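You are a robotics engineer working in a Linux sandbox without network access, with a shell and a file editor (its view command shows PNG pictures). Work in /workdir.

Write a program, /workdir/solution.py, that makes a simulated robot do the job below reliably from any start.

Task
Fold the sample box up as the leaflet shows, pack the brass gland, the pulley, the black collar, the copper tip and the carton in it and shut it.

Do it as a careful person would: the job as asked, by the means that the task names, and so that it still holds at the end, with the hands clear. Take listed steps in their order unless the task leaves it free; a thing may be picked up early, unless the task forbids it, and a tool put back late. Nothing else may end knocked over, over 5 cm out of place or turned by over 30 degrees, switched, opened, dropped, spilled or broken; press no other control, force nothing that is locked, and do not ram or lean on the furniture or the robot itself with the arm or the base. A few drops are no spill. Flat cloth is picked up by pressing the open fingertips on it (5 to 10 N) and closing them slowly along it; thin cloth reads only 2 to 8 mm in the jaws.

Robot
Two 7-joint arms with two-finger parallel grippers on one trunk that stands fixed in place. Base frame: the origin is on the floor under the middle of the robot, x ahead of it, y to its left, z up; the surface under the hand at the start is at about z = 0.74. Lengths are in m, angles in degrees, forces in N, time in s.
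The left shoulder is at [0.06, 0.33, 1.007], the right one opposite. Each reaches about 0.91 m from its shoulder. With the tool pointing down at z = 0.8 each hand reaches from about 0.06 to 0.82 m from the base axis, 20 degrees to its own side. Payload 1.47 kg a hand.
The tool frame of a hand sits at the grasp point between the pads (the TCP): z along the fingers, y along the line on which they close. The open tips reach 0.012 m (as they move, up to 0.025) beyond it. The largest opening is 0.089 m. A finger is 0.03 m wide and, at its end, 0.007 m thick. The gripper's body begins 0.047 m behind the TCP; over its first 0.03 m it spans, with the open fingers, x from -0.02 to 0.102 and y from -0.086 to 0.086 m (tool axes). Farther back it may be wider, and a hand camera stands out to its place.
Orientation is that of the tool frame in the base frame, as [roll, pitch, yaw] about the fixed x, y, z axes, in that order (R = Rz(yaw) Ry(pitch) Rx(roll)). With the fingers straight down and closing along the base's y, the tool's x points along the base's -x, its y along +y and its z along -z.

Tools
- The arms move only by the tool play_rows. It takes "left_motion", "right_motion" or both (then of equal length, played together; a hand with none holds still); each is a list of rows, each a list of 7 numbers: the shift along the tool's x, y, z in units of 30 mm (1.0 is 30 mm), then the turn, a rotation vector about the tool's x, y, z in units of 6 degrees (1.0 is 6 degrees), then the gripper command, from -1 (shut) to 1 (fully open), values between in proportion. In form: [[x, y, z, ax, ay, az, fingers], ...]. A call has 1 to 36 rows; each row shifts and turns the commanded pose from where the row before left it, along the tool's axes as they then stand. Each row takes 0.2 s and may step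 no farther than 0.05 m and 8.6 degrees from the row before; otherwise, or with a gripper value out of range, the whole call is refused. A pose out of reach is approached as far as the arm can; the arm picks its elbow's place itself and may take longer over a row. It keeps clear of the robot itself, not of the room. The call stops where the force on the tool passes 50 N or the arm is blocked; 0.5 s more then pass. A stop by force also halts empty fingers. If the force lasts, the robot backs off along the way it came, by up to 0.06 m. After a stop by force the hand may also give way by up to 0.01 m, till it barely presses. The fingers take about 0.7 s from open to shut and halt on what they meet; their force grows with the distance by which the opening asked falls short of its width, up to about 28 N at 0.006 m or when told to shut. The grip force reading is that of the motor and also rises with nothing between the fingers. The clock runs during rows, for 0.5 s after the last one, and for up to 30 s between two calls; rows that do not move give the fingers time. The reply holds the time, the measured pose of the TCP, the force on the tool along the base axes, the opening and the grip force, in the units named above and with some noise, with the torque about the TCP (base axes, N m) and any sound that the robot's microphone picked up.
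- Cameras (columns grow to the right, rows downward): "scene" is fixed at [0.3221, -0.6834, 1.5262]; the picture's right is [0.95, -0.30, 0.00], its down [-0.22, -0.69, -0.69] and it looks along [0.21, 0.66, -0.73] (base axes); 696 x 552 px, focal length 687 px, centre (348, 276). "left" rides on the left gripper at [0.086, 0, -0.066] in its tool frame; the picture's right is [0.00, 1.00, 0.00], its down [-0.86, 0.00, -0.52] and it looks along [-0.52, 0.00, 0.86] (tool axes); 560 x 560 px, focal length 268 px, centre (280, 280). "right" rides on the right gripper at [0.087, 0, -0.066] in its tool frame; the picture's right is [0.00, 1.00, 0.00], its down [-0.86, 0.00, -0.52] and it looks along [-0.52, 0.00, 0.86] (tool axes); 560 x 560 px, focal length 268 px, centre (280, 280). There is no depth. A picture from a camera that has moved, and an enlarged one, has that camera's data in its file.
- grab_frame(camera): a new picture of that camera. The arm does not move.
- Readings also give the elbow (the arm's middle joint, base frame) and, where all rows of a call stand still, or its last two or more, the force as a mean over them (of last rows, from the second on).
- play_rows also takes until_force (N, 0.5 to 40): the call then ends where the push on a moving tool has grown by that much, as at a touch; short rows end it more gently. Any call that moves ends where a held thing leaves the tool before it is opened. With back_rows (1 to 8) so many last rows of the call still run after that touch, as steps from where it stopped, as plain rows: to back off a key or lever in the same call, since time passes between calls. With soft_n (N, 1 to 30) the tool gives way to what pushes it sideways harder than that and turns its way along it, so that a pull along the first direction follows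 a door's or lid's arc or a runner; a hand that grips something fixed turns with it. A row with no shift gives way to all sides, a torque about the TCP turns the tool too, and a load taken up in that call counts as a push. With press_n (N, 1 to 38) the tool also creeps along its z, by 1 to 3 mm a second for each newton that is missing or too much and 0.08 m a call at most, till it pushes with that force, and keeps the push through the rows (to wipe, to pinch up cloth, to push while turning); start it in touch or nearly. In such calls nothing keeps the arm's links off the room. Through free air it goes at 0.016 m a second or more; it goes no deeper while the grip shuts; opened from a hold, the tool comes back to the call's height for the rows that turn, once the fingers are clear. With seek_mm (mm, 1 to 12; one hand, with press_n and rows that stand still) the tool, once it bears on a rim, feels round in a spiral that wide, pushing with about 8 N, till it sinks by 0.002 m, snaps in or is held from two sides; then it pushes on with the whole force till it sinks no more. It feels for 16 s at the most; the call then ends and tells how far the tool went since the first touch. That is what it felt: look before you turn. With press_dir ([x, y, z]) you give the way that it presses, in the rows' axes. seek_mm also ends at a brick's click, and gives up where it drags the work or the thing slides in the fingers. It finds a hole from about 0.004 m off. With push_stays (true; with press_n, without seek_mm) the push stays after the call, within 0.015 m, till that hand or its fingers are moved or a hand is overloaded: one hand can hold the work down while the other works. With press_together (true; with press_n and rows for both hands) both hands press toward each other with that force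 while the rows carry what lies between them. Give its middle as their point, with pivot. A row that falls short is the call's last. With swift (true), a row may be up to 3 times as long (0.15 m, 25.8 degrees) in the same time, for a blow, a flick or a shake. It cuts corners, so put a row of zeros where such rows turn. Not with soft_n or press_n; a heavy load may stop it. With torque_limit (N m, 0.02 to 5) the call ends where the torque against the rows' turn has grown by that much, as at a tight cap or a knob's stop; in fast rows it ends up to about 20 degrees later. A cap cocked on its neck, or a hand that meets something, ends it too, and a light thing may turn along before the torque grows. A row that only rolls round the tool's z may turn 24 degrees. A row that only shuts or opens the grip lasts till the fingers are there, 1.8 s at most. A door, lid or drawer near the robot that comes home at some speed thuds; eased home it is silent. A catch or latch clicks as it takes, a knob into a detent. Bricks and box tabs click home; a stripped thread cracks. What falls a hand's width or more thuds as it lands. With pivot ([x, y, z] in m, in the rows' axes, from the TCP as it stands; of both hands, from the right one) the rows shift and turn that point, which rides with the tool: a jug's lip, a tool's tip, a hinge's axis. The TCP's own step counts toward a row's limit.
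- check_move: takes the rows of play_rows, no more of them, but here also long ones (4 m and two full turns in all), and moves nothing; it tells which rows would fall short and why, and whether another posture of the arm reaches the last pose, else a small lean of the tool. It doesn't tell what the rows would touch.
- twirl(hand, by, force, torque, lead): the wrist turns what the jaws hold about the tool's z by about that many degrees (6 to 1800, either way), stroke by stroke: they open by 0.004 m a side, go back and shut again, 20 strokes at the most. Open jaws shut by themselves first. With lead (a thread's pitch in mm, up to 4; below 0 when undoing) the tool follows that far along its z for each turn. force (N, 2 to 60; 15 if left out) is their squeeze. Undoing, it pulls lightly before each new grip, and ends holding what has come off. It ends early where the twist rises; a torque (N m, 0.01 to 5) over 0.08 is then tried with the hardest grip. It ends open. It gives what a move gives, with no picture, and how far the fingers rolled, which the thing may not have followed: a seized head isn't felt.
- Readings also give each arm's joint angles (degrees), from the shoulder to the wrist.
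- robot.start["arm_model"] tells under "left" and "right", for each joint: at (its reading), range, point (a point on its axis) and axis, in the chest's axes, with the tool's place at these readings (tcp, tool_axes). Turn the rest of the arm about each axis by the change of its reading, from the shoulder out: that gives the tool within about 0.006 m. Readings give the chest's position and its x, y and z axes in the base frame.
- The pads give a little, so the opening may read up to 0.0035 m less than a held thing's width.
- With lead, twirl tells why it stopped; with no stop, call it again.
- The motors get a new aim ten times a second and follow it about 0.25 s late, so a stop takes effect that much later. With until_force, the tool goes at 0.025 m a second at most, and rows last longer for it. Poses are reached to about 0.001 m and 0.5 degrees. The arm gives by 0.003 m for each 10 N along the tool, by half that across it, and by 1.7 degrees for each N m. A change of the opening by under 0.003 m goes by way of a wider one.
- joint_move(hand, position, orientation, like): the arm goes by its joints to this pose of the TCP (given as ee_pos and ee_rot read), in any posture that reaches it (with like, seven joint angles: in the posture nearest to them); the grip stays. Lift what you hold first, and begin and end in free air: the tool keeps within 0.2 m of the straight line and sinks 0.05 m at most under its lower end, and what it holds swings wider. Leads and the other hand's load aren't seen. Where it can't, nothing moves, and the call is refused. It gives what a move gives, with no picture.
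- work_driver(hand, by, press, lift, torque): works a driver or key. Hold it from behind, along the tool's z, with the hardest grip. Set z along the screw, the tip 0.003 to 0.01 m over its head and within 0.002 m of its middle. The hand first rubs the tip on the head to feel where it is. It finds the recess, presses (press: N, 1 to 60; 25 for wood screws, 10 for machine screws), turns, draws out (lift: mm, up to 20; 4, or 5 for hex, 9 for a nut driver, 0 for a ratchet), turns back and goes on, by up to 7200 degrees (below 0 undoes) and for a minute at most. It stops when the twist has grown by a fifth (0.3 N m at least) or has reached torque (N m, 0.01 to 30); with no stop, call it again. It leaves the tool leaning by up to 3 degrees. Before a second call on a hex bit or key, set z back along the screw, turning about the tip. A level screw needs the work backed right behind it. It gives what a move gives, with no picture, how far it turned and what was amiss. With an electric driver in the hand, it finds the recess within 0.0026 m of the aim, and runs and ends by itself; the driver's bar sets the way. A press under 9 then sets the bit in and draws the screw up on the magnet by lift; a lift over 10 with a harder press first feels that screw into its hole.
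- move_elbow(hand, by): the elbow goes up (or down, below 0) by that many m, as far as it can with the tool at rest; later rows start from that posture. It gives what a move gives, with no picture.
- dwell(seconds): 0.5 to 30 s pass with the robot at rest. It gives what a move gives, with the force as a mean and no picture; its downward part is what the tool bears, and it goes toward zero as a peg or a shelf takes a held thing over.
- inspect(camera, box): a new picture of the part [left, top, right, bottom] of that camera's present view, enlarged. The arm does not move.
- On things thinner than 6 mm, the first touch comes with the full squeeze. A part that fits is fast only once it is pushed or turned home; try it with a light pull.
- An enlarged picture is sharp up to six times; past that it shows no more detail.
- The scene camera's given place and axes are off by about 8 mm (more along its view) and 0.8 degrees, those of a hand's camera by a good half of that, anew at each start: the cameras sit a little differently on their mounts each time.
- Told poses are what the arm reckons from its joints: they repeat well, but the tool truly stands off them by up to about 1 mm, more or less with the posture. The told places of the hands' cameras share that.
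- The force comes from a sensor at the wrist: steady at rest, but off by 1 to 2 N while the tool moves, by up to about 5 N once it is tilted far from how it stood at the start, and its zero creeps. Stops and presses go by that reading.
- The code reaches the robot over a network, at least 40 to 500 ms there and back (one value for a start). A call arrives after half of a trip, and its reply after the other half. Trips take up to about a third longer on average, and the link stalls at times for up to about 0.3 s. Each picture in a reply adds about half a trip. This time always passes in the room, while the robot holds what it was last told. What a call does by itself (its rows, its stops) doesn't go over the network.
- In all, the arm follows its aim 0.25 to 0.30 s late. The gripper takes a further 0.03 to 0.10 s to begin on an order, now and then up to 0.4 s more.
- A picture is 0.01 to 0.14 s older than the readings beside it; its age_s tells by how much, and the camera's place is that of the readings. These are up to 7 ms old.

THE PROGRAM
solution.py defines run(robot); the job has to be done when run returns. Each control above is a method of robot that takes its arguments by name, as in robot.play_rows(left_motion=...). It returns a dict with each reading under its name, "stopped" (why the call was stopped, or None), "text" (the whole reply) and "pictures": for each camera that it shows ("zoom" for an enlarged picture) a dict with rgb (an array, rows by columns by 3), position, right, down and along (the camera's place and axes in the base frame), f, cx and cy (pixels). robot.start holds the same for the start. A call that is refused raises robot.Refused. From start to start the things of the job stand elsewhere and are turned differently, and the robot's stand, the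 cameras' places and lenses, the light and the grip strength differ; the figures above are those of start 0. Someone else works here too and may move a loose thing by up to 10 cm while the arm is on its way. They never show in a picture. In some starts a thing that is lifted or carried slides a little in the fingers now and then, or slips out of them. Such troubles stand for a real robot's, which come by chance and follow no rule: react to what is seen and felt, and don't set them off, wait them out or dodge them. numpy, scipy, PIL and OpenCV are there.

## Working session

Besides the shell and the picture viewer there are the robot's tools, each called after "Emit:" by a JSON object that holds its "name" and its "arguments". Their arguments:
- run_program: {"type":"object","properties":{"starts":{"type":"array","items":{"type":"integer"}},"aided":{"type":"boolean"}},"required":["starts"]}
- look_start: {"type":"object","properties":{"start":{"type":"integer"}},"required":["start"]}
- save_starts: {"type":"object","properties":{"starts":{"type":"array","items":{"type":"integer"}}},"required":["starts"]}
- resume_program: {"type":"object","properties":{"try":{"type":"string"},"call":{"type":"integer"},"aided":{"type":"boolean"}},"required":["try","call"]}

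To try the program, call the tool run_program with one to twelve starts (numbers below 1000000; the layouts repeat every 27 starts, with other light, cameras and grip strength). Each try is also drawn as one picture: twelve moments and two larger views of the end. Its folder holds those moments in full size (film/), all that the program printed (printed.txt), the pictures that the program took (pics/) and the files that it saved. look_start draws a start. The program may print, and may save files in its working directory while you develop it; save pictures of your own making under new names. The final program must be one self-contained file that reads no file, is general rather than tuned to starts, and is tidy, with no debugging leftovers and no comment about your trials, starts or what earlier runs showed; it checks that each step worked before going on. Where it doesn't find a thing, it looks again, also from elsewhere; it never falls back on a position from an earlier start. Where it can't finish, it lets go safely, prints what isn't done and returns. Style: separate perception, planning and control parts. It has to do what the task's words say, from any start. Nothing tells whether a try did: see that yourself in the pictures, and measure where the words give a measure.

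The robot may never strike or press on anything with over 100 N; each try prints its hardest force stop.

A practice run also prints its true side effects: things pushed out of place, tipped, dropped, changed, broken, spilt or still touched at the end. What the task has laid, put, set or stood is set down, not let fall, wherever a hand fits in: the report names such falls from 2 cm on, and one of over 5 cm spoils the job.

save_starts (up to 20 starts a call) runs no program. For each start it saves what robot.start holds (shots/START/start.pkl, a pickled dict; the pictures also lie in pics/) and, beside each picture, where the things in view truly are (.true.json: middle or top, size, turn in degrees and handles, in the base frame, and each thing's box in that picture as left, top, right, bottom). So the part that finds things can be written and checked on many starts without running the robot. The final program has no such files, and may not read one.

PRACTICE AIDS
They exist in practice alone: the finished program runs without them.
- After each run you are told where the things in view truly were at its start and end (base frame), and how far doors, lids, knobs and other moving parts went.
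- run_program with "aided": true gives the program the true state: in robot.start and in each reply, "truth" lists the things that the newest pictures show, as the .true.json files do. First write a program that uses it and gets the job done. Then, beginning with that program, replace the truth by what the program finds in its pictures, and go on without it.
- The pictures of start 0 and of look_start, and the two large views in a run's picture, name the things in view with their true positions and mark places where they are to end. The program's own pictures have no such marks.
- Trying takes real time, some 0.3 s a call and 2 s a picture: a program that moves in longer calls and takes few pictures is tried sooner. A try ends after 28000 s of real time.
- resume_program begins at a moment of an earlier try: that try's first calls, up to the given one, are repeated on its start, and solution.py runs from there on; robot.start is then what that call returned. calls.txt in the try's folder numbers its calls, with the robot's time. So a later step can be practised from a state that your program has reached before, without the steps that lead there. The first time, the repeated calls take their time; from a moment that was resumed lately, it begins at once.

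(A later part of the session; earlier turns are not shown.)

```bash
cd /workdir && cat src/1_base.py src/2_models.py src/4_planning.py | head -c 29500
```

```text
"""Folds a mailer box from its flat blank, packs five parts in it and shuts it.

Lengths are in mm, angles in degrees, forces in N. The box frame has its origin on the table under the
middle of the box's floor: u points to the lid, v to the left, w up.
"""
import itertools
import re
from collections import namedtuple
from contextlib import contextmanager
from functools import partial

import cv2
import numpy as np
from scipy.optimize import least_squares
from scipy.spatial.transform import Rotation

# ======================================================================================================
# Geometry
# ======================================================================================================

TABLE_Z = 740.0
HANDS = ("left", "right")
SIGN = {"left": 1, "right": -1}
OTHER = {"left": "right", "right": "left"}
U, V, W = np.eye(3)
DOWN = np.diag([-1.0, 1.0, -1.0])


class Trouble(Exception):
    """A step did not work."""


def vec(*values):
    return np.array(values, float)


def sin(angle):
    return np.sin(np.radians(angle))


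def cos(angle):
    return np.cos(np.radians(angle))


def wrap(angle, period=360):
    return (angle + period / 2) % period - period / 2


def turn(axis, angle):
    return Rotation.from_rotvec(np.radians(angle) * np.asarray(axis) / np.linalg.norm(axis)).as_matrix()


def heading(direction):
    return np.degrees(np.arctan2(direction[1], direction[0]))


class Place(namedtuple("Place", "x y yaw")):
    """A frame that lies on the table."""

    @property
    def axes(self):
        c, s = cos(self.yaw), sin(self.yaw)
        return np.array([[c, -s, 0], [s, c, 0], [0, 0, 1]])

    @property
    def xy(self):
        return vec(self.x, self.y)

    def to_base(self, points):
        return np.asarray(points, float) @ self.axes.T + (self.x, self.y, TABLE_Z)

    def to_local(self, points):
        return (np.asarray(points, float) - (self.x, self.y, TABLE_Z)) @ self.axes


ROOM = Place(0.0, 0.0, 0.0)


def prism(outline, low, high):
    return np.array([(x, y, z) for z in (low, high) for x, y in outline], float)


def rectangle(x0, x1, y0, y1):
    return [(x0, y0), (x1, y0), (x1, y1), (x0, y1)]


def disc(diameter, corners=24):
    return [(diameter / 2 * cos(a), diameter / 2 * sin(a)) for a in np.arange(corners) * 360 / corners]


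# ======================================================================================================
# Models of the box, the parts and the gripper: each is a list of convex solids
# ======================================================================================================

CARD = 3.0
Panel = namedtuple("Panel", "parent hinge outward outlines")


def box_panels():
    """The blank, panel by panel: the panel it hangs on, a point of the crease, the way it extends."""
    panels = {
        "floor": Panel(None, None, None, [rectangle(-69.1, 69.2, -86.6, 86.6)]),
        "front wall": Panel("floor", -69.1 * U, -U, [rectangle(-114, -69.1, -87.7, 87.7)]),
        "wall top": Panel("front wall", -114 * U, -U, [rectangle(-120.8, -114, -85, 85)]),
        "inner wall": Panel("wall top", -120.8 * U, -U, [
            [(-120.8, -83.6), (-120.8, 83.6), (-163.2, 80.6), (-163.2, -80.6)],
            rectangle(-166.2, -160, 32, 63), rectangle(-166.2, -160, -63, -32)]),
        "back wall": Panel("floor", 69.2 * U, U, [rectangle(69.2, 114.3, -86.2, 86.2)]),
        "lid": Panel("back wall", 114.3 * U, U, [rectangle(114.3, 242.6, -82.5, 82.5)]),
        "flap": Panel("lid", 242.6 * U, U, [[(242.6, -77), (242.6, 77), (278.1, 65.3), (278.1, -65.3)]]),
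    }
    for side, s in SIGN.items():
        def mirrored(outline):
            return [[(u, s * v) for u, v in outline]]
        panels[side + " side"] = Panel("floor", s * 86.6 * V, s * V, mirrored(rectangle(-66.1, 66.1, 86.6, 131.2)))
        panels[side + " front ear"] = Panel(side + " side", -65.6 * U, -U, mirrored(
            [(-65.6, 89.5), (-123.8, 89.5), (-123.8, 119), (-104.3, 129), (-65.6, 129)]))
        panels[side + " back ear"] = Panel(side + " side", 65.7 * U, U, mirrored(
            [(65.7, 89.5), (118, 89.5), (118, 119), (98.3, 129), (65.7, 129)]))
        panels[side + " wing"] = Panel("lid", s * 81.6 * V, s * V, mirrored(
            [(120.3, 81.6), (121.6, 88.5), (126.7, 96.2), (134.8, 103.5), (146, 110.7), (160.7, 118.5),
             (220.7, 118.5), (234.5, 81.6)]))
    return panels


PANELS = box_panels()


def box_solids(folds):
    """The solids of each panel in the box frame, with the creases at the given angles."""
    frames, solids = {}, {}
    for name, panel in PANELS.items():
        axes, shift = frames.get(panel.parent, (np.eye(3), np.zeros(3)))
        if folds.get(name):
            hinge, bend = panel.hinge + CARD / 2 * W, turn(np.cross(panel.outward, W), folds[name])
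            axes, shift = axes @ bend, shift + axes @ (hinge - bend @ hinge)
        frames[name] = axes, shift
        solids[name] = [prism(outline, 0, CARD) @ axes.T + shift for outline in panel.outlines]
    return solids


def joined(solids):
    return [solid for group in solids.values() for solid in group]


# width: between the jaws, along the part's own y. face: height of the face that shows its outline from above.
# period: the turn after which it looks the same. tint: log red/green, log blue/green, log brightness.
Part = namedtuple("Part", "outline face stub width height period tint")
PARTS = {
    "pulley": Part(disc(48), 20, 0, 48, 20, 0, (0.0, 0.0, 0.3)),
    "carton": Part(rectangle(-29, 29, -18, 18), 22, 0, 36, 22, 180, (-0.28, 0.38, -0.35)),
    "black collar": Part(disc(38), 18, 0, 38, 18, 0, (-0.02, 0.0, -0.95)),
    "brass gland": Part(disc(37, 6), 12, 24, 32, 26, 60, (0.2, -0.75, -0.2)),
    "copper tip": Part(disc(28), 20, 12, 28, 30, 0, (0.58, -0.48, -0.35)),
}


def part_solids(name, place, floor=0.0):
    part = PARTS[name]
    solids = [prism(part.outline, floor, floor + part.face)]
    if part.stub:
        solids.append(prism(disc(part.stub), floor, floor + part.height))
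    return [place.to_base(solid) for solid in solids]


def fingertip_reach(gap):
    """How far the fingertips stand beyond the TCP: the fingers swing on 55 mm links."""
    return np.sqrt(55 ** 2 - (gap / 2 - 9) ** 2) - 29.9


def gripper_solids(gap):
    """The fingers, their links and the gripper's body in the tool frame."""
    def block(xs, ys, zs):
        return np.array(list(itertools.product(xs, ys, zs)), float)
    tip, half = fingertip_reach(gap), gap / 2
    solids = [block((-38, 38), (-50, 50), (-47, -100))]
    for s in (-1, 1):
        knuckle = block((-14, 14), (s * (half + 4), s * (half + 44)), (tip - 58, tip - 70))
        solids.append(np.vstack([block((-15, 15), (s * half, s * (half + 6)), (tip, tip - 42)),
                                 block((-11, 11), (s * half, s * (half + 13)), (tip - 9,)), knuckle]))
        solids.append(np.vstack([knuckle, block((-14, 14), (s * 14, s * 48), (-78, -98))]))
    return solids


# ======================================================================================================
# Planning: poses for the folds (box frame), places for the box, grasps and places for the parts
# ======================================================================================================

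Pose = namedtuple("Pose", "tcp axes gap")
Crease = namedtuple("Crease", "hinge outward length")
Slot = namedtuple("Slot", "u v closing")
Grasp = namedtuple("Grasp", "hand pose opening lean")

SIDE = {hand: Crease(vec(0, 86.6 * s, 1.5), s * V, 44.6) for hand, s in SIGN.items()}
WING = {hand: Crease(vec(190, 81.6 * s, 1.5), s * V, 36.9) for hand, s in SIGN.items()}
FLAP = Crease(vec(242.6, 0, 1.5), U, 35.5)
INNER_WALL = Crease(vec(-117.4, 0, 1.5), -U, 45.8)
BACK_HINGE = vec(69.2, 0, 1.5)
DOUBLE_WALL_U = -65.8
PRESS_POINTS = np.array([(u, s * v, CARD) for s in (1, -1) for u, v in ((-138, 40), (-40, 106), (40, 106), (180, 45))])

# In packing order: each slot leaves room for the fingers between the walls and the parts already there.
SLOTS = {"pulley": Slot(-28, -20, 86), "carton": Slot(27, 30, 63), "black collar": Slot(-2, -57, 13),
         "brass gland": Slot(25, -29, 119), "copper tip": Slot(-22, 36, 87)}
GRIP_HEIGHT = {"pulley": 7, "carton": 7, "black collar": 6, "brass gland": 4.5, "copper tip": 9}


def bearing(angle):
    return vec(cos(angle), sin(angle), 0)


def tool_axes(camera, toward=U, lean=0.0):
    """Fingers down, the camera on the given side, the wrist leaning `toward` a side."""
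    return turn(np.cross(W, toward), lean) @ np.column_stack([camera, np.cross(camera, W), -W])


def tip_pose(point, axes, gap, finger=None):
    """Puts the middle between the fingertips at a point, or else the tip of the pad on the side `finger`."""
    aside = 0 if finger is None else np.sign(axes[:, 1] @ finger) * gap / 2
    return Pose(np.asarray(point, float) - axes @ (0, aside, fingertip_reach(gap)), axes, gap)


def tip_of(pose, finger=None):
    return pose.tcp - tip_pose((0, 0, 0), pose.axes, pose.gap, finger).tcp


def shifted(pose, shift, gap=None):
    return Pose(pose.tcp + shift, pose.axes, pose.gap if gap is None else gap)


def raised(pose, height):
    """The same pose with the fingertips at that height."""
    return shifted(pose, (height - tip_of(pose)[2]) * W)


def placed(frame, pose):
    return Pose(frame.to_base(pose.tcp), frame.axes @ pose.axes, pose.gap)


def pinch_pose(point, axes, thickness=CARD):
    return tip_pose(point, axes, thickness)._replace(gap=0)


def rest_pose(hand):
    return Pose(vec(330, 330 * SIGN[hand], 200), tool_axes(U), 60)


def watch_pose(hand, u, inward=True):
    """With the camera turned inward, it is nearly above the creases at the hand's side of the box."""
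    s = SIGN[hand]
    return Pose(vec(u, s * (150 if inward else 115), 140), tool_axes(-s * V if inward else s * V), 88)


def holding_pose(u, v, camera, toward, lean):
    """Shut fingertips just over the card, ready to press it on the table."""
    axes = tool_axes(camera, toward, lean)
    return tip_pose((u, v, CARD + 3 + np.abs(axes[2, :2]) @ (15, 5.5)), axes, 0)


def holder_pose(hand, u):
    return holding_pose(u, 50 * SIGN[hand], U, SIGN[hand] * V, 12)


def edge_pose(crease, camera, angle=0.0):
    """One pad on the table, a little beyond a panel's free edge."""
    point = (crease.hinge + (crease.length * cos(angle) + 7) * crease.outward) * (1, 1, 0)
    return tip_pose(point, tool_axes(camera, crease.outward, 6), 60, crease.outward)


def pad_push(crease, camera, angle, gap=None):
    """One pad behind a panel that stands at that angle."""
    lean, depth = np.interp(angle, (90, 135), (6, 16)), crease.length / 4.5
    axes = tool_axes(camera, crease.outward, lean)
    along, behind = (crease.outward * cos(a) + W * sin(a) for a in (angle, angle - 90))
    point = crease.hinge + CARD / 2 * behind + crease.length * along + depth * (
        axes[:, 2] if angle < 90 - lean else -along)
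    return tip_pose(point, axes, gap or np.interp(angle, (50, 100), (60, 26)), crease.outward)


def ear_poses(hand, end, side_angle):
    """The sweep that turns an ear (end -1: front, 1: back) flat on its side wall, the pinch and the release."""
    s, lean = SIGN[hand], 0.7 * (90 - side_angle)
    axes = tool_axes(U, s * V, lean)
    up, inward, outward = -axes[:, 2], vec(0, -s * cos(lean), sin(lean)), end * U
    hinge = vec(65.6 * end, 86.6 * s, 1.5) + 24 * up

    def behind_ear(angle, distance=CARD / 2):
        pad = 36 * sin(angle) - distance * cos(angle) - np.interp(angle, (70, 100), (17, 0))
        gap = 48 if angle < 110 else min(48, pad + 9)
        return tip_pose(hinge + outward * (36 * cos(angle) + distance * sin(angle) + 15) + inward * (pad - gap / 2),
                        axes, gap)
    sweep = [behind_ear(0, 14)] + [behind_ear(angle) for angle in range(0, 166, 15)]
    release = tip_pose(hinge - 20 * outward + 8 * inward, axes, 30)
    return sweep, pinch_pose(hinge - 20 * outward + 2.6 * inward, axes, 8), [release, shifted(release, 52 * up)]


def inner_wall_point(front, bend, distance):
    """A point in the inner wall, with the front wall raised by `front` and the inner wall bent on by `bend`."""
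    def way(angle):
        return vec(-cos(angle), 0, sin(angle))
    return vec(-69.1, -15, 1.5) + 44.9 * way(front) + 6.8 * way(front + bend / 4) + distance * way(front + bend)


def inner_wall_push(bend, gap):
    """One pad behind the inner wall's free edge."""
    axes = tool_axes(-V, -U, 6)
    return tip_pose(inner_wall_point(bend / 16, bend, 42.4) - CARD / 2 * U + 11 * axes[:, 2], axes, gap, -U)


def inner_wall_grip(front, bend, gap=0):
    """The fingers round the inner wall; while they are open, the outer pad lies on it."""
    axes = tool_axes(-V, -U, 90 - front - bend)
    point = inner_wall_point(front, bend, 20)
    return tip_pose(point - CARD / 2 * U, axes, gap, -U) if gap else pinch_pose(point, axes)


def roll_over_poses():
    """The inner fingertip rolls the inner wall over the ears. The front wall is let back meanwhile, so that the
    ears can go down and draw the sides upright; then the outer finger brings it up again."""
    way = [(-146, 58, 12, 46), (-100, 67, 20, 46), (-74, 68, 28, 46), (-52, 68, 30, 46), (-38, 62, 26, 46),
           (-44, 56, 20, 46), (-53, 52, 18, 46), (-56, 46, 18, 42), (-57, 40, 18, 38), (-55, 34, 18, 34),
           (-48, 32, 14, 29), (-50, 27, 10, 22), (-56, 21, 3, 15)]
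    return [tip_pose((u, -15, w), tool_axes(-V, -U, lean), gap, U) for u, w, lean, gap in way]


def double_wall_grip(v, height):
    return pinch_pose((DOUBLE_WALL_U, v, height), tool_axes(-V), 3 * CARD)


def front_holder_pose():
    return holding_pose(40, 40, U, vec(0.4, 1, 0), 16)


def flap_holder_pose():
    return holding_pose(145, 0, -U, -U, 25)


def latch_pose():
    return tip_pose((DOUBLE_WALL_U + 4, 60, 60), tool_axes(U, V, 35), 0)


def side_grip(hand, u, height, camera, lean):
    """The fingers on the side wall, which they hold upright; the wrist leans toward the lid."""
    return pinch_pose((u, 86.8 * SIGN[hand], height), tool_axes(camera, U, lean))


def wing_grip(hand, angle):
    """The fingers on a wing, with the back wall and the lid raised by that angle."""
    bend = turn(-V, angle)
    return pinch_pose(BACK_HINGE + bend @ (vec(178, 81.6 * SIGN[hand], 14) - BACK_HINGE),
                      bend @ tool_axes(U, U, 25))


def lid_point(back, lid, distance):
    """A point on the lid's outer face; both angles count from the table."""
    def way(angle):
        return vec(cos(angle), 0, sin(angle))
    return BACK_HINGE + 45.1 * way(back) + distance * way(lid) + CARD / 2 * way(lid - 90)


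def lid_push(back, angle):
    """The far pad behind the lid."""
    lean = np.interp(angle, (110, 150), (6, 0))
    axes = tool_axes(V, U, lean)
    if angle < 90 - lean:
        point = lid_point(back, angle, 129) + 14 * axes[:, 2]
    else:
        point = lid_point(back, angle, np.interp(angle, (100, 150), (115, 92)))
    return tip_pose(point, axes, np.interp(angle, (90, 125), (70, 88)), U)


def tuck_pose(lid, flap, along_lid, along_flap):
    """One fingertip on the lid, the other behind the flap."""
    on_lid = lid_point(87, lid, along_lid)
    on_flap = lid_point(87, lid, 128.3) + turn(-V, lid) @ (CARD / 2 * W + turn(-V, flap) @ (along_flap, 0, -CARD / 2))
    across = on_lid - on_flap
    return tip_pose((on_lid + on_flap) / 2, tool_axes(V, -U, heading(across[::2])), np.linalg.norm(across))


def tuck_poses():
    """The flap is bent in and led behind the front wall; then one fingertip alone takes the lid down."""
    tuck = [(155, 50, 97, 24), (155, 70, 92, 24), (155, 90, 88, 24), (156, 110, 85, 24), (161, 112, 85, 24),
            (165, 110, 85, 22), (168, 106, 85, 20)]
    down = [(168.5, 14, 50), (169, 12, 56), (170, 10, 63), (171, 8, 72), (174, 8, 75), (178, 8, 75), (183, 8, 75)]
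    return [tuck_pose(*values) for values in tuck] + [
        tip_pose(lid_point(87, lid, 85), tool_axes(V, -U, lean), gap, U) for lid, lean, gap in down]


def backstop_pose():
    """Both fingertips behind the back wall."""
    axes = tool_axes(U, U, 14)
    return tip_pose(vec(72.5, -10, 24) + 15 * axes[:, 0], axes, 70)


def slot_pose(hand, name, box):
    """The hand with a part in its slot, with the camera on the side that twists the wrist less."""
    slot, part = SLOTS[name], PARTS[name]
    poses = [tip_pose((slot.u, slot.v, CARD + GRIP_HEIGHT[name]), tool_axes(bearing(slot.closing + a)), part.width)
             for a in (90, -90)]
    return min(poses, key=lambda pose: abs(twist(hand, placed(box, pose))))


# --- reach and room -----------------------------------------------------------------------------------

def shoulder(hand):
    return vec(60, 330 * SIGN[hand], 1007)


def wrist_offset(hand, pose):
    return pose.tcp - 247 * pose.axes[:, 2] - shoulder(hand)


def reach_margin(hand, pose):
    x, y, z = wrist_offset(hand, pose).T
    return 640 - np.hypot(np.hypot(x, y) - 76, z)


def lean_and_heading(axes):
    """Splits tool axes into a lean (a level rotation vector) and the side of the camera before leaning."""
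    axis = np.cross(W, -axes[:, 2])
    lean = axis / max(np.linalg.norm(axis), 1e-9) * np.degrees(np.arccos(np.clip(-axes[2, 2], -1, 1)))
    return lean, heading(Rotation.from_rotvec(-np.radians(lean)).apply(axes[:, 0]))


def twist(hand, pose):
    """About how far the last joint is from its middle: it is there with the camera away from the shoulder."""
    return wrap(lean_and_heading(pose.axes)[1] - heading(wrist_offset(hand, pose)))


def gripper_points(pose):
    tip, half = fingertip_reach(pose.gap), pose.gap / 2
    profile = [(0, 0), (6, 0), (13, 9), (20, 20), (26, 30), (32, 40), (44, 58), (44, 70)]
    points = [(x, s * (half + y), tip - z) for x in (-15, 0, 15) for s in (-1, 1) for y, z in profile]
    points += itertools.product((-50, 45, 104), (-16, 16), (-60, -95))
    points += itertools.product((-42, 42), (-50, 50), (-47, -150, -250))
    return np.array(points, float) @ pose.axes.T + pose.tcp


def distances(points, solid):
    """How far points are at least from a solid, taken as an upright prism; below zero inside it."""
    outline = cv2.convexHull(solid[:, :2].astype(np.float32))[:, 0].astype(float)
    sides = np.roll(outline, -1, axis=0) - outline
    normals = sides[:, ::-1] * (1, -1) / np.maximum(np.linalg.norm(sides, axis=1, keepdims=True), 1e-9)
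    beside = (points[..., :2] @ normals.T - (outline * normals).sum(1)).max(-1)
    return np.maximum(beside, points[..., 2] - solid[:, 2].max())


def clearance(points, solids):
    return min((distances(points, solid).min() for solid in solids), default=999.0)


def standing_solids(table):
    return [ROOM.to_base(prism(outline, 0, 300)) for outline in table.obstacles]


def blank_rim():
    """Points all round the flat blank."""
    corners = cv2.convexHull(np.vstack(joined(box_solids({})))[:, :2].astype(np.float32))[:, 0]
    return np.array([(*(a + (b - a) * t), 0) for a, b in zip(corners, np.roll(corners, -1, axis=0))
                     for t in np.arange(0, 1, 25 / max(np.linalg.norm(b - a), 25))])


# --- where the box is worked on -----------------------------------------------------------------------

Station = namedtuple("Station", "place watch_u area")


def choose_place(table, poses, card, least_x, wanted):
    """The place for the box, near the wanted one, at which these poses are in reach and clear of obstacles."""
    points = np.vstack([card] + [gripper_points(pose) for _, pose in poses])
    obstacles = standing_solids(table)

    def merit(place):
        reach = min(reach_margin(hand, placed(place, pose)) for hand, pose in poses)
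        room = clearance(place.to_base(points), obstacles)
        return (min(reach, 20) + 3 * min(reach - 3, 0) + min(room, 35) + 3 * min(room - 5, 0)
                - 0.05 * np.linalg.norm(place.xy - wanted))
    return max((Place(least_x + dx, y, 0.0) for dx in range(0, 121, 10) for y in range(-80, 221, 10)), key=merit)


def choose_stations(table, blank):
    """Places for three stages: the walls; the lid's flaps, with the box near enough to reach them; packing."""
    def both(make):
        return [(hand, make(hand)) for hand in HANDS]
    poses = both(lambda h: edge_pose(SIDE[h], U)) + both(lambda h: holder_pose(h, 0))
    poses += both(lambda h: ear_poses(h, 1, 80)[0][0]) + both(lambda h: watch_pose(h, 30))
    poses += both(lambda h: watch_pose(h, 30, False)) + [("right", inner_wall_grip(90, 30))]
    least_x = max(440, table.near + 180)
    walls = choose_place(table, poses, blank_rim(), least_x, (least_x, np.clip(blank.y, 0, 100)))

    poses = both(lambda h: edge_pose(WING[h], U)) + both(lambda h: holder_pose(h, 190))
    poses += both(lambda h: watch_pose(h, 110)) + [("left", edge_pose(FLAP, V)), ("left", wing_grip("left", 0))]
    least_x = max(370, table.near + 75)
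    flaps = choose_place(table, poses, blank_rim(), max(330, table.near - 20), (least_x, walls.y))

    poses = both(lambda h: tip_pose((27, -57 if h == "left" else 36, 10), tool_axes(U), 40))
    poses += [("left", shifted(lid_push(30, 30), (22, 0, 70))), ("right", shifted(backstop_pose(), 25 * U))]
    packing = choose_place(table, poses, np.zeros((1, 3)), least_x, flaps.xy)
    return [Station(walls, 30, rectangle(-215, 150, -185, 185) + rectangle(150, 295, -135, 135)),
            Station(flaps, 110, rectangle(-110, 240, -165, 165) + rectangle(240, 325, -80, 80)),
            Station(packing, 0, rectangle(-110, 260, -130, 130))]


def work_area(stations):
    """Solids over the part of the table on which the box and the hands round it will move."""
    areas = [station.place.to_base(prism(station.area, 0, 100)) for station in stations]
    return [np.vstack(pair) for pair in zip(areas, areas[1:] or areas)]


def swept_area(way):
    areas = [place.to_base(blank_rim() + 100 * W) for place in way]
    return [np.vstack(pair) for pair in zip(areas, areas[1:])]


def press_pairs(place, table):
    """Which of the PRESS_POINTS the left hand (rows) and the right hand (columns) can press at the same time."""
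    points = place.to_base(PRESS_POINTS)
    free = points[:, 0] > max(table.near + 15, 240)
    for solid in standing_solids(table):
        free &= distances(points + 45 * U, solid) > 85
    left, right = (free & (reach_margin(hand, tip_pose(points + 80 * W, DOWN, 0)) > 5) for hand in HANDS)
    apart = points[:, None] - points
    return left[:, None] & right & (apart[..., 1] > 110) & (np.linalg.norm(apart, axis=-1) > 200)


def plan_stroke(way, table):
    """The poses through which both hands, pressing on the blank, take it as far along its way as they can."""
    lasting = np.cumprod([press_pairs(place, table) for place in way], axis=0).sum(0)
    way = way[:lasting.max()]
    if len(way) < 2:
        raise Trouble("the hands do not reach the blank together")
    middle = way[len(way) // 2]
    y = middle.to_base(PRESS_POINTS)[:, 1]
    pair = np.unravel_index(np.argmax(1000 * lasting + y[:, None] - y), lasting.shape)
    return {hand: [placed(place, tip_pose(PRESS_POINTS[k], tool_axes(bearing(-middle.yaw)), 0)) for place in way]
            for hand, k in zip(HANDS, pair)}


def plan_slide(box, goal, table):
    """The places that the blank passes: it is turned on the way or, if need be, aside."""
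    def way(via, angle):
        def at(middle, yaw):
            return Place(*(middle - 56 * bearing(yaw)[:2]), yaw)
        keys = [(*place.to_base(56 * U)[:2], box.yaw + a) for place, a in ((box, 0), (goal, angle))]
        if via is not None:
            keys[1:1] = [(*via, box.yaw), (*via, box.yaw + angle)]
        keys, places = np.array(keys), [box]
        for a, b in zip(keys, keys[1:]):
            count = int(max(np.linalg.norm((b - a)[:2]) / 40, abs(b - a)[2] / 12)) + 1
            places += [at(key[:2], key[2]) for key in np.linspace(a, b, count + 1)[1:]]
        return places

    def cost(places):
        rims = np.array([place.to_base(rim) for place in places])
        cramped = sum(np.maximum(25 - distances(rims, solid).min(1), 0).sum() for solid in standing_solids(table))
        overhang = np.maximum(table.near - rims[..., 0].min(1), 0).max()
        unreached = sum(not (a & b).any() for a, b in itertools.pairwise(press_pairs(p, table) for p in places))
        return 10 * (cramped + 50 * unreached + max(190 - rims[..., 0].min(), 0)) + overhang + 3 * len(places)
    rim, angle = blank_rim(), wrap(goal.yaw - box.yaw)
    vias = [None] + list(itertools.product(table.near + np.arange(100, 301, 40), range(-160, 281, 40)))
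    angles = [angle] if abs(angle) < 120 else [angle, angle - 360 * np.sign(angle)]
    return min((way(via, a) for via in vias for a in angles), key=cost)


# --- the parts ----------------------------------------------------------------------------------------

def plan_grasp(name, place, floor, solids, hands=HANDS):
    """The grasp with most room round the fingers; the hand leans toward its shoulder only to reach far out."""
    part = PARTS[name]
    point = vec(place.x, place.y, floor + GRIP_HEIGHT[name])

    def grasps():
        for hand, angle in itertools.product(hands, place.yaw + np.arange(0, 360, part.period or 15)):
            for lean in range(0, 28, 3):
                axes = tool_axes(bearing(angle), shoulder(hand) - point, lean)
                pose = tip_pose(point + max(15 * abs(axes[2, 0]) - 3, 0) * W, axes, part.width)
                if reach_margin(hand, placed(ROOM, shifted(pose, 70 * W))) > 4:
                    break
            yield from (Grasp(hand, pose, part.width + spare, lean) for spare in (24, 12))

    def merit(grasp):
        pose = placed(ROOM, grasp.pose._replace(gap=grasp.opening))
        reach = reach_margin(grasp.hand, pose)
        return (min(clearance(gripper_points(pose), solids), 12) + 0.3 * (grasp.opening - part.width)
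                + 0.02 * SIGN[grasp.hand] * place.y + min(reach - 20, 0) - 100 * abs(pose.axes[2, 1])
                - 0.01 * abs(twist(grasp.hand, pose)) - max(abs(twist(grasp.hand, pose)) - 150, 0))
    return max(grasps(), key=merit)


def parking_spot(hand, start, table, keep_free, others):
    """The nearest spot, easy for this hand to reach, that is clear of the work and of other things."""
    grid = Grid(max(table.near + 50, 280), table.far - 60, table.right + 50, table.left - 50, 10)
    points = grid.points(0).reshape(-1, 3)
    cost = 0.3 * np.linalg.norm(points[:, :2] - start, axis=1)
    for solids, room in ((keep_free, 45), (others, 75), (standing_solids(table), 130)):
        for solid in solids:
            cost += 5 * np.maximum(room - distances(points, solid), 0)
    cost += 5 * np.maximum(np.linalg.norm((points - shoulder(hand))[:, :2], axis=1) - 600, 0)
    cost += 5 * np.maximum(-SIGN[hand] * points[:, 1], 0)
    return points[np.argmin(cost), :2]
```

```bash
cd /workdir && cat src/1_base.py src/2_models.py src/4_planning.py | tail -c +29501; cat dev/shim.py
```

```text
# ---- dev shim ----
import pickle, os, sys, time, traceback
np.set_printoptions(precision=1,suppress=True,linewidth=220)
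_M={}; exec(open('/workdir/dev/model.py').read(),_M) if False else exec(MODEL_SRC,_M)
_log=open('log.txt','w',buffering=1)
def L(*a): print(*a,file=_log)
_print=print
def print(*a,**k):
    _print(*a,**k)
    if 'file' not in k: _print('PRINT',*a,file=_log)
class Spy:
    def __init__(s,r,n): s.r=r; s.n=n; s.start=r.start; s.Refused=r.Refused; s.T={}; s.job=None; s.ways={}; s.see(r.start); s.shown={}
    def see(s,o):
        if o.get('truth'):
            s.T={k:t for k,t in s.T.items() if k=='sample box'}
            for t in o['truth']: s.T[t['name']]=t
    def true_box(s):
        T=s.T; b=T.get('sample box')
        if not b: return None
        yaw=b['yaw']+90
        for n1,n2,k in(('left side','right side',-90),('back wall','front wall',0)):
            if 'sample box '+n1 in T and 'sample box '+n2 in T:
                d=np.array(T['sample box '+n1]['pivot'])-T['sample box '+n2]['pivot']; y=heading(d)+k
                if abs(wrap(y-yaw))<1.2: yaw=yaw+wrap(y-yaw)/2
        return Place(b['centre'][0]*1000,b['centre'][1]*1000,yaw)
    def state(s):
        tb=s.true_box(); sc=s.job.scene; out=''
        if tb and sc.box:
            sh=lambda n:''.join(w[0] for w in n[11:].split())
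            now={sh(n):round(t['now']) for n,t in s.T.items() if 'now' in t}
            out=' '.join(f'{k}={v}' for k,v in now.items() if abs(v-s.shown.get(k,0))>=2); s.shown.update({k:v for k,v in now.items() if abs(v-s.shown.get(k,0))>=2})
            d=sc.box.to_local(tb.to_base(np.zeros(3))); b=s.T['sample box']
            out+=f" box({d[0]:.0f},{d[1]:.0f};{wrap(tb.yaw-sc.box.yaw):.1f}"+(f" tilt{b['tilt']}" if b['tilt'] else '')+')'
        return out
    def __getattr__(s,name):
        f=getattr(s.r,name)
        def call(**kw):
            s.n+=1; o=f(**kw); s.see(o)
            if name=='play_rows':
                a=s.job.arms; fr=s.job.scene.box if s.job.station else ROOM; hs=[h for h in HANDS if h+'_motion' in kw]
                W_={h:s.ways[h] if h in hs else [a.measured(h)] for h in HANDS}; n=max(map(len,W_.values()))
                cl=min(_M['clearance'](*[W_[h][min(k,len(W_[h])-1)] for h in HANDS]) for k in range(n))
                a.reply=o; parts=[]
                for h in hs:
                    H=Hand(a,h,fr); F=H.force
                    parts.append(f"{h[0].upper()}({','.join('%.0f'%x for x in tip_of(H.pose))})g{H.pose.gap:.1f}"+(f" F({','.join('%.0f'%x for x in F)})" if np.linalg.norm(F)>1.5 else ''))
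                extra=[l[:150] for l in o['text'].split('\n') if not re.match(r'(left|right)(_| joints allow)|chest|time_s|stop',l)]
                st=o['stopped'] or ''; st='touch' if 'as much' in st else 'LEFT-TOOL' if 'held thing' in st else st[:90]
                held=''
                if a.carrying in s.T:
                    t=s.T[a.carrying]; P=a.measured(hs[0]); held=f"held{(np.array(t['centre'])*1000-tip_of(P))@P.axes} t{t['tilt']}"
                L(s.n,'%.0fs'%o['time_s'],*parts,st,'P%d'%kw['press_n'] if 'press_n' in kw else '',s.state(),held,*extra,f'!!CLEAR {cl:.0f}' if cl<8 else '')
            return o
        return call
def _spy_methods():
    rows=Arms.rows
    def rows2(self,hand,way): self.robot.ways[hand]=way; return rows(self,hand,way)
    Arms.rows=rows2
    fb=Scene.fit
    def fit2(self,views,rough,creases):
        ok=fb(self,views,rough,creases); f=_last['fit']; sp=self.arms.robot
        L('   FIT',ok,f'n{f.count} a{f.agreement:.2f}',vec(*self.box),{k:round(v) for k,v in self.folds.items() if k in self.springy},sp.state()); return ok
    Scene.fit=fit2
    sp_=Scene.spot
    def spot2(self,name,views,near=None):
        ok=sp_(self,name,views,near); sp=self.arms.robot; p=self.parts.get(name); f=_last['fit']; t=sp.T.get(name)
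        L('   SPOT',name,ok,ok and vec(*p),f'n{f.count} a{f.agreement:.2f}',*( ['err',vec(p.x-t['centre'][0]*1000,p.y-t['centre'][1]*1000,wrap(p.yaw-t['yaw']-30*('gland' in name),PARTS[name].period or .001)),'tilt',t['tilt']] if t and ok else [])); return ok
    Scene.spot=spot2
_last={}
_fo=fit_outline
def fit_outline(*a,**k): _last['fit']=_fo(*a,**k); return _last['fit']
_fp=fit_part
def fit_part(*a,**k): r=_fp(*a,**k); _last['fit']=r[1]; return r
_cal=calibrate
def calibrate(views,place,doubt):
    p,f=_cal(views,place,doubt); L('   CAL',vec(*p),f'n{f.count} a{f.agreement:.2f}',np.round(f.values[3:],2).tolist()); return p,f
_spy_methods()
def _dump(job,k):
    sc=job.scene; a=job.arms
    plain=lambda x:{n:tuple(v) for n,v in x.items()}
    st=dict(k=k,n=a.robot.n,aim=plain(a.aim),zero=a.force_zero,eyes={h:vars(e) for h,e in sc.eyes.items()},table=sc.table and tuple(sc.table),box=sc.box and tuple(sc.box),folds=sc.folds,parts=plain(sc.parts),springy=sc.springy,
        stations=job.stations and [(tuple(s.place),*s[1:]) for s in job.stations],station=job.station and (tuple(job.station.place),*job.station[1:]),
        extra={n:v for n,v in vars(job).items() if n not in('arms','scene','stations','station')})
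    pickle.dump(st,open(f'state{k}.pkl','wb'))
def _load(job,st):
    sc=job.scene; a=job.arms
    a.aim={h:Pose(*v) for h,v in st['aim'].items()}; a.force_zero=st['zero']
    for h in HANDS: vars(sc.eyes[h]).update(st['eyes'][h])
    sc.table=st['table'] and Table(*st['table']); sc.box=st['box'] and Place(*st['box']); sc.folds=st['folds']; sc.parts={n:Place(*v) for n,v in st['parts'].items()}; sc.springy=st['springy']
    S=lambda s:Station(Place(*s[0]),*s[1:])
    job.stations=st['stations'] and [S(s) for s in st['stations']]; job.station=st['station'] and S(st['station']); vars(job).update(st['extra'])
def run(robot):
    st=pickle.loads(STATE) if STATE else None
    if 'left_ee_pos' not in robot.start: robot.start=robot.dwell(seconds=0.5); st['n']+=1
    spy=Spy(robot,st['n'] if st else 0); job=spy.job=Job(spy); k0=0
    if st: _load(job,st); k0=st['k']
    if 'experiment' in globals(): return experiment(job)
    steps=job.steps()
    for k in range(k0,min(len(steps),STOP)):
        _dump(job,k); L(f'## {k} {steps[k][0]} (resume at call {spy.n})')
        try: ok=job.carry_out(*steps[k])
        except Exception: L(traceback.format_exc()); raise
        if k==0 and ok: L('   table',vec(*job.scene.table[:4]),'stations',[vec(*s.place) for s in job.stations],'obst',[(o.min(0),o.max(0)) for o in job.scene.table.obstacles])
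        if not ok: print('FAILED at',k,steps[k][0]); break
    else: _dump(job,k+1); L(f'## {k+1} end (resume at call {spy.n})'); print('reached',k+1)
    if STOP>len(steps): job.leave()
def snap(job,name,pt=(0,0,30),size=260,cam='scene'):
    from PIL import Image
    r=job.arms.robot; p=r.grab_frame(camera=cam)['pictures'][cam] if cam!='scene' or 'scene' not in _last else _last['scene']; _last[cam]=p
    q=(job.scene.box.to_base(pt)/1000-p['position'])@np.array([p['right'],p['down'],p['along']]).T; c=vec(p['cx'],p['cy'])+p['f']*q[:2]/q[2]; h=p['f']*size/2000/q[2]
    z=r.inspect(camera=cam,box=[int(c[0]-h),int(c[1]-h),int(c[0]+h),int(c[1]+h)])['pictures']['zoom']; Image.fromarray(z['rgb']).save(name+'.png')
def resync(job,n,hands=HANDS):
    a=job.arms; a.robot.n=n
    for h in hands: a.aim[h]=a.measured(h)
```

```bash
cd /workdir && cat src/3_perception.py
```

```text
# ======================================================================================================
# Perception
# ======================================================================================================

CELL = 3.0
Table = namedtuple("Table", "near far right left obstacles")


class Grid:
    """A raster of the table's plane: rows along x, columns along y."""

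    def __init__(self, x0, x1, y0, y1, cell=CELL):
        self.origin, self.cell = vec(x0, y0), cell
        self.x, self.y = np.meshgrid(np.arange(x0, x1, cell), np.arange(y0, y1, cell), indexing="ij")

    @classmethod
    def around(cls, xy, radius, cell=CELL):
        radius = cell * round(radius / cell)
        return cls(xy[0] - radius, xy[0] + radius + cell / 2, xy[1] - radius, xy[1] + radius + cell / 2, cell)

    def points(self, height):
        return np.stack([self.x, self.y, np.full(self.x.shape, TABLE_Z + height)], -1)

    def fill(self, outlines):
        return filled(self.x.shape, [((np.asarray(o)[:, :2] - self.origin) / self.cell)[:, ::-1] for o in outlines])


def filled(shape, point_sets):
    """A mask of the convex hulls of sets of (column, row) points."""
    mask = np.zeros(shape, np.uint8)
    for points in point_sets:
        hull = cv2.convexHull(np.round(np.clip(points, -4000, 4000) * 16).astype(np.int32))
        cv2.fillConvexPoly(mask, hull, 1, shift=4)
    return mask


def grown(mask, radius):
    return cv2.dilate(mask.astype(np.uint8), cv2.getStructuringElement(cv2.MORPH_ELLIPSE, (2 * radius + 1,) * 2)) > 0


def sample(image, pixels):
    pixels = np.nan_to_num(pixels, nan=-9).astype(np.float32)
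    return cv2.remap(image.astype(np.float32), pixels[..., 0], pixels[..., 1], cv2.INTER_LINEAR)


class Eye:
    """What is learnt about one hand's camera: the error of its mount, and how it renders table and card."""

    def __init__(self):
        self.mount = np.zeros(6)
        self.table = self.card = None

    def learn_colours(self, views):
        grid = Grid(450, 800, -450, 450, 8)
        tints = np.vstack([view.on_plane(view.tint, grid, 0)[view.on_plane(view.clear, grid, 0) > 0.99]
                           for view in views])
        self.table = np.median(tints[tints[:, 0] < np.median(tints[:, 0]) + 0.1], axis=0)
        self.card = self.table + (0.49, -0.27, 0.03)
        for radius in (0.2, 0.1):
            alike = np.linalg.norm((tints - self.card)[:, :2], axis=1) < radius
            if alike.sum() > 50:
                self.card = np.median(tints[alike], axis=0)


class View:
    """One picture of a hand's camera. `screens` are solids that hide the scene: the grippers."""

    def __init__(self, picture, eye, screens):
        self.eye, self.focal = eye, picture["f"]
        self.centre = vec(picture["cx"], picture["cy"]) - 0.5
        self.position = np.array(picture["position"]) * 1000
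        self.axes = np.array([picture["right"], picture["down"], picture["along"]])
        light = np.log(cv2.GaussianBlur(picture["rgb"].astype(np.float32), (0, 0), 0.8) + 4)
        self.tint = np.dstack([light[..., 0] - light[..., 1], light[..., 2] - light[..., 1], light[..., 1]])
        self.shape = self.tint.shape[:2]
        self.clear = ~grown(self.silhouette(screens), 12)

    def project(self, points, mount=None):
        mount = self.eye.mount if mount is None else mount
        local = ((points - self.position) @ self.axes.T - mount[:3]) @ Rotation.from_rotvec(
            np.radians(mount[3:])).as_matrix()
        depth = np.where(local[..., 2:] > 10, local[..., 2:], np.nan)
        return self.centre + self.focal * local[..., :2] / depth

    def silhouette(self, solids):
        corners = [self.project(solid) for solid in solids]
        corners = [c[~np.isnan(c[:, 0])] for c in corners]
        return filled(self.shape, [c for c in corners if len(c) > 2])

    def on_plane(self, image, grid, height):
        return sample(image, self.project(grid.points(height)))

    def distance(self, tint):
        return np.linalg.norm(self.tint[..., :2] - tint[:2], axis=-1)

    def is_table(self):
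        return (self.distance(self.eye.table) < 0.14) & (self.tint[..., 2] > self.eye.table[2] - 1.0) & self.clear

    def card_score(self):
        """1 on card, -1 on the table, 0 on anything else."""
        axis = (self.eye.card - self.eye.table)[:2]
        offset = self.tint[..., :2] - (self.eye.card + self.eye.table)[:2] / 2
        along = offset @ axis * 2 / (axis @ axis)
        across = np.abs(offset @ vec(-axis[1], axis[0])) / np.linalg.norm(axis)
        return np.clip(along, -1, 1) * ((across < 0.15) & (np.abs(along) < 2.2) & self.clear)

    def thing_score(self, ground):
        """-1 on what has the ground's tint, 1 on anything else."""
        dark = ground[2] - self.tint[..., 2]
        return np.clip(np.maximum((self.distance(ground) - 0.18) / 0.1, (dark - 0.85) / 0.25), -1, 1) * self.clear

    def part_score(self, name):
        """1 where no known colour is nearer than that part's, down to 0 where one is clearly nearer."""
        grey = self.eye.table + (0.3, 0.03, 0)
        tints = [grey + part.tint for part in PARTS.values()] + [self.eye.table, self.eye.card]
        misses = np.array([(((self.tint - tint) * (1, 1, 0.22)) ** 2).sum(-1) for tint in tints])
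        return np.clip(1 - (misses[list(PARTS).index(name)] - misses.min(0)) / 0.04, 0, 1) * self.clear


def outline_edges(view, solids, score, search):
    """Walks round the solids' silhouette and finds where `score` steps from 1 to -1 across it.

    Gives, for each point found: the two corners it lies between and how far along, the outward normal, and
    the pixel of the step; also the share of the points looked at for which a step was found."""
    covered = view.silhouette(solids)
    rows, first = [], 0
    for solid in solids:
        corners = view.project(solid)
        if not np.isnan(corners).any():
            hull = cv2.convexHull(corners.astype(np.float32), returnPoints=False)[:, 0]
            for a, b in zip(hull, np.roll(hull, -1)):
                side = corners[b] - corners[a]
                length = np.linalg.norm(side)
                if 1.5 < length < 3000:
                    normal = vec(side[1], -side[0]) / length
                    normal *= np.sign(normal @ (corners[a] - corners.mean(0)))
                    count = int(length / 5) + 1
                    rows += [(first + a, first + b, (k + 0.5) / count, *normal) for k in range(count)]
        first += len(solid)
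    if not rows:
        return np.zeros((0, 7)), 0.0
    rows = np.array(rows)
    pixels = view.project(edge_points(solids, rows))
    steps = np.arange(-search - 3, search + 3.1, 0.5)
    lines = pixels[:, None] + steps[None, :, None] * rows[:, None, 3:5]
    profile = sample(score, lines)
    outer = sample(covered, lines)[:, (steps > 1.6) & (steps < 5)].max(1) < 0.5
    outer &= (np.abs(profile) > 0.3).mean(1) > 0.7
    means = cv2.blur(profile, (5, 1))
    inside, outside = means[:, 2:-10], means[:, 10:-2]
    steps = steps[6:-6]
    best = np.argmax(np.minimum(inside, 0.7) - np.maximum(outside, -0.7) - 0.3 * np.abs(profile[:, 6:-6])
                     - 0.1 * np.abs(steps) / search, axis=1)
    index = np.arange(len(rows))
    found = outer & (inside[index, best] > 0.35) & (outside[index, best] < -0.35)
    before, here, after = (profile[index, best + 6 + k] for k in (-1, 0, 1))
    shift = steps[best] + np.clip(here / np.maximum(before - after, 0.1), -0.7, 0.7)
    edges = np.column_stack([rows, pixels + shift[:, None] * rows[:, 3:5]])
    return edges[found], found.sum() / max(outer.sum(), 1)


def edge_points(solids, edges):
    corners, along = np.vstack(solids), edges[:, 2:3]
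    return corners[edges[:, 0].astype(int)] * (1 - along) + corners[edges[:, 1].astype(int)] * along


Fit = namedtuple("Fit", "values count agreement error")


def fit_outline(views, scores, model, start, spread, searches):
    """Adjusts a model's values until its silhouette lies on the edges in the views.

    model(values) gives the solids and, for each view, its camera's mount."""
    start = values = np.array(start, float)
    for search in searches:
        solids, mounts = model(values)
        for view, mount in zip(views, mounts):
            view.eye.mount = mount
        edges, shares = zip(*[outline_edges(view, solids, score, search) for view, score in zip(views, scores)])

        def misses(trial):
            solids, mounts = model(trial)
            return np.concatenate([((view.project(edge_points(solids, e), mount) - e[:, 5:7]) * e[:, 3:5]).sum(1)
                                   for view, e, mount in zip(views, edges, mounts)] + [(trial - start) / spread])
        values = least_squares(misses, values, loss="cauchy", f_scale=max(0.7, search / 4), max_nfev=12).x
    errors = np.abs(misses(values)[:-len(start)])
    counts = [len(e) for e in edges]
    if not len(errors):
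        return Fit(values, 0, 0.0, np.inf)
    return Fit(values, len(errors), np.mean(errors < 1.5) * np.average(shares, weights=counts), errors.mean())


def best_match(grid, image, template_of, yaws):
    """The place at which a turned template, centred on its middle cell, correlates best with the image."""
    best = (-np.inf, None)
    for yaw in yaws:
        response = cv2.filter2D(image.astype(np.float32), -1, template_of(yaw).astype(np.float32),
                                borderType=cv2.BORDER_CONSTANT)
        cell = np.unravel_index(np.argmax(response), response.shape)
        if response[cell] > best[0]:
            best = response[cell], Place(grid.x[cell], grid.y[cell], yaw)
    return best


def fused(views, images, grid, height):
    """The mean of the views' images on a level plane."""
    seen = sum(view.on_plane(view.clear, grid, height) for view in views)
    return sum(view.on_plane(image, grid, height) for view, image in zip(views, images)) / np.maximum(seen, 1)


def search_box(views, folds, yaws=range(0, 360, 3)):
    """The box's rough place anywhere on the table, by its outline from above; None if nothing matches."""
    grid, stamp = Grid(60, 1100, -700, 700, 5), Grid.around((0, 0), 320, 5)
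    solids = joined(box_solids(folds))
    card = fused(views, [view.card_score() for view in views], grid, CARD)

    def template(yaw):
        inside = stamp.fill([Place(0, 0, yaw).to_base(solid) for solid in solids]) > 0
        return (2.0 * inside - grown(inside, 3)) / inside.sum()
    score, place = best_match(grid, card, template, yaws)
    return place if score > 0.4 else None


def fit_box(views, place, folds, loose=(), searches=(16, 8, 4, 3)):
    """Refines the box's place and the angles of the `loose` creases."""
    mounts = [view.eye.mount for view in views]

    def model(values):
        solids = joined(box_solids({**folds, **dict(zip(loose, values[3:]))}))
        return [Place(*values[:3]).to_base(solid) for solid in solids], mounts
    fit = fit_outline(views, [view.card_score() for view in views], model, [*place, *(folds[n] for n in loose)],
                      [6, 6, 3] + [6] * len(loose), searches)
    return Place(*fit.values[:3]), dict(zip(loose, fit.values[3:])), fit


def measure_fold(views, place, folds, name):
    """The angle of one crease at which the box covers most card and least table; in doubt, the expected one."""
    scores = [view.card_score() for view in views]

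    def merit(angle):
        solids = [place.to_base(solid) for solid in joined(box_solids({**folds, name: angle}))]
        return (sum(score[view.silhouette(solids) > 0].sum() for view, score in zip(views, scores))
                - 2 * abs(angle - folds.get(name, 0)))
    return max(range(0, 109, 4), key=merit)


def calibrate(views, place, doubt):
    """Finds the flat blank's place together with the errors of the cameras' mounts."""
    eyes = list(dict.fromkeys(view.eye for view in views))
    solids = joined(box_solids({}))

    def model(values):
        mounts = dict(zip(eyes, values[3:].reshape(-1, 6)))
        return [Place(*values[:3]).to_base(solid) for solid in solids], [mounts[view.eye] for view in views]
    fit = fit_outline(views, [view.card_score() for view in views], model,
                      np.concatenate([place] + [eye.mount for eye in eyes]),
                      [20, 20, 10] + ([doubt] * 3 + [doubt / 8] * 3) * len(eyes), (16, 10, 5, 3, 3))
    for eye, mount in zip(eyes, fit.values[3:].reshape(-1, 6)):
        eye.mount = mount
    return Place(*fit.values[:3]), fit


def find_table(views, blank):
    """The table's rims, and the outlines of large things that stand on it."""
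    grid = Grid(100, 1200, -800, 800, 4)
    votes = [view.on_plane(view.is_table(), grid, 0) > 0.5 for view in views]
    seen = sum(view.on_plane(view.clear, grid, 0) > 0.99 for view in views)
    _, labels, stats, _ = cv2.connectedComponentsWithStats(
        cv2.morphologyEx((sum(votes) > 0.4 * seen).astype(np.uint8), cv2.MORPH_OPEN, np.ones((5, 5))))
    top = np.isin(labels, 1 + np.flatnonzero(stats[1:, cv2.CC_STAT_AREA] > 1000))
    if top.sum() < 10000:
        return None
    columns, rows = top.sum(0) > 20, top.sum(1) > 20
    near = np.percentile(np.where(top, grid.x, np.inf).min(0)[columns], 35)
    far = np.percentile(np.where(top, grid.x, -np.inf).max(0)[columns], 75)
    right = np.percentile(np.where(top, grid.y, np.inf).min(1)[rows], 20)
    left = np.percentile(np.where(top, grid.y, -np.inf).max(1)[rows], 80)
    hidden = (seen > 0) & (sum(votes) == 0) & ~grown(grid.fill(map(blank.to_base, joined(box_solids({})))), 2)
    hidden &= (grid.x > near + 20) & (grid.x < far - 30) & (grid.y > right + 20) & (grid.y < left - 20)
    cores = cv2.morphologyEx(hidden.astype(np.uint8), cv2.MORPH_OPEN, np.ones((19, 19)))
    count, labels = cv2.connectedComponents(cores)
    obstacles = []
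    for k in range(1, count):
        whole = hidden & grown(labels == k, 8)
        obstacles.append(cv2.convexHull(np.float32([grid.x[whole], grid.y[whole]]).T)[:, 0].astype(float))
    return Table(near, far, right, left, obstacles)


def search_part(views, name, grid, allowed, floor=0.0):
    """A part's rough place within the allowed cells of a grid, by its colour and size; None if it isn't there."""
    part = PARTS[name]
    stamp = Grid.around((0, 0), 48, grid.cell)
    colour = fused(views, [view.part_score(name) for view in views], grid, floor + part.face)

    def template(yaw):
        inside = stamp.fill([Place(0, 0, yaw).to_base(prism(part.outline, 0, 0))]) > 0
        ring = grown(inside, round(12 / grid.cell)) & ~inside
        return inside / inside.sum() - ring / ring.sum()
    score, place = best_match(grid, colour * allowed, template, np.arange(0, part.period or 1, 7.5))
    return place if score > 0.3 else None


def fit_part(view, name, place, floor=0.0):
    """Refines a part's place in a view from nearly above it."""
    score, period = view.thing_score(view.eye.card if floor else view.eye.table), PARTS[name].period
    fits = [fit_outline([view], [score], lambda values: (part_solids(name, Place(*values), floor), [view.eye.mount]),
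                        place._replace(yaw=place.yaw + turned), [8, 8, 15 if period else 0.01], (8, 4, 3))
            for turned in ((0, -20, 20) if period else (0,))]
    fit = max(fits, key=lambda fit: fit.agreement - 0.2 * fit.error)
    return Place(*fit.values), fit
```

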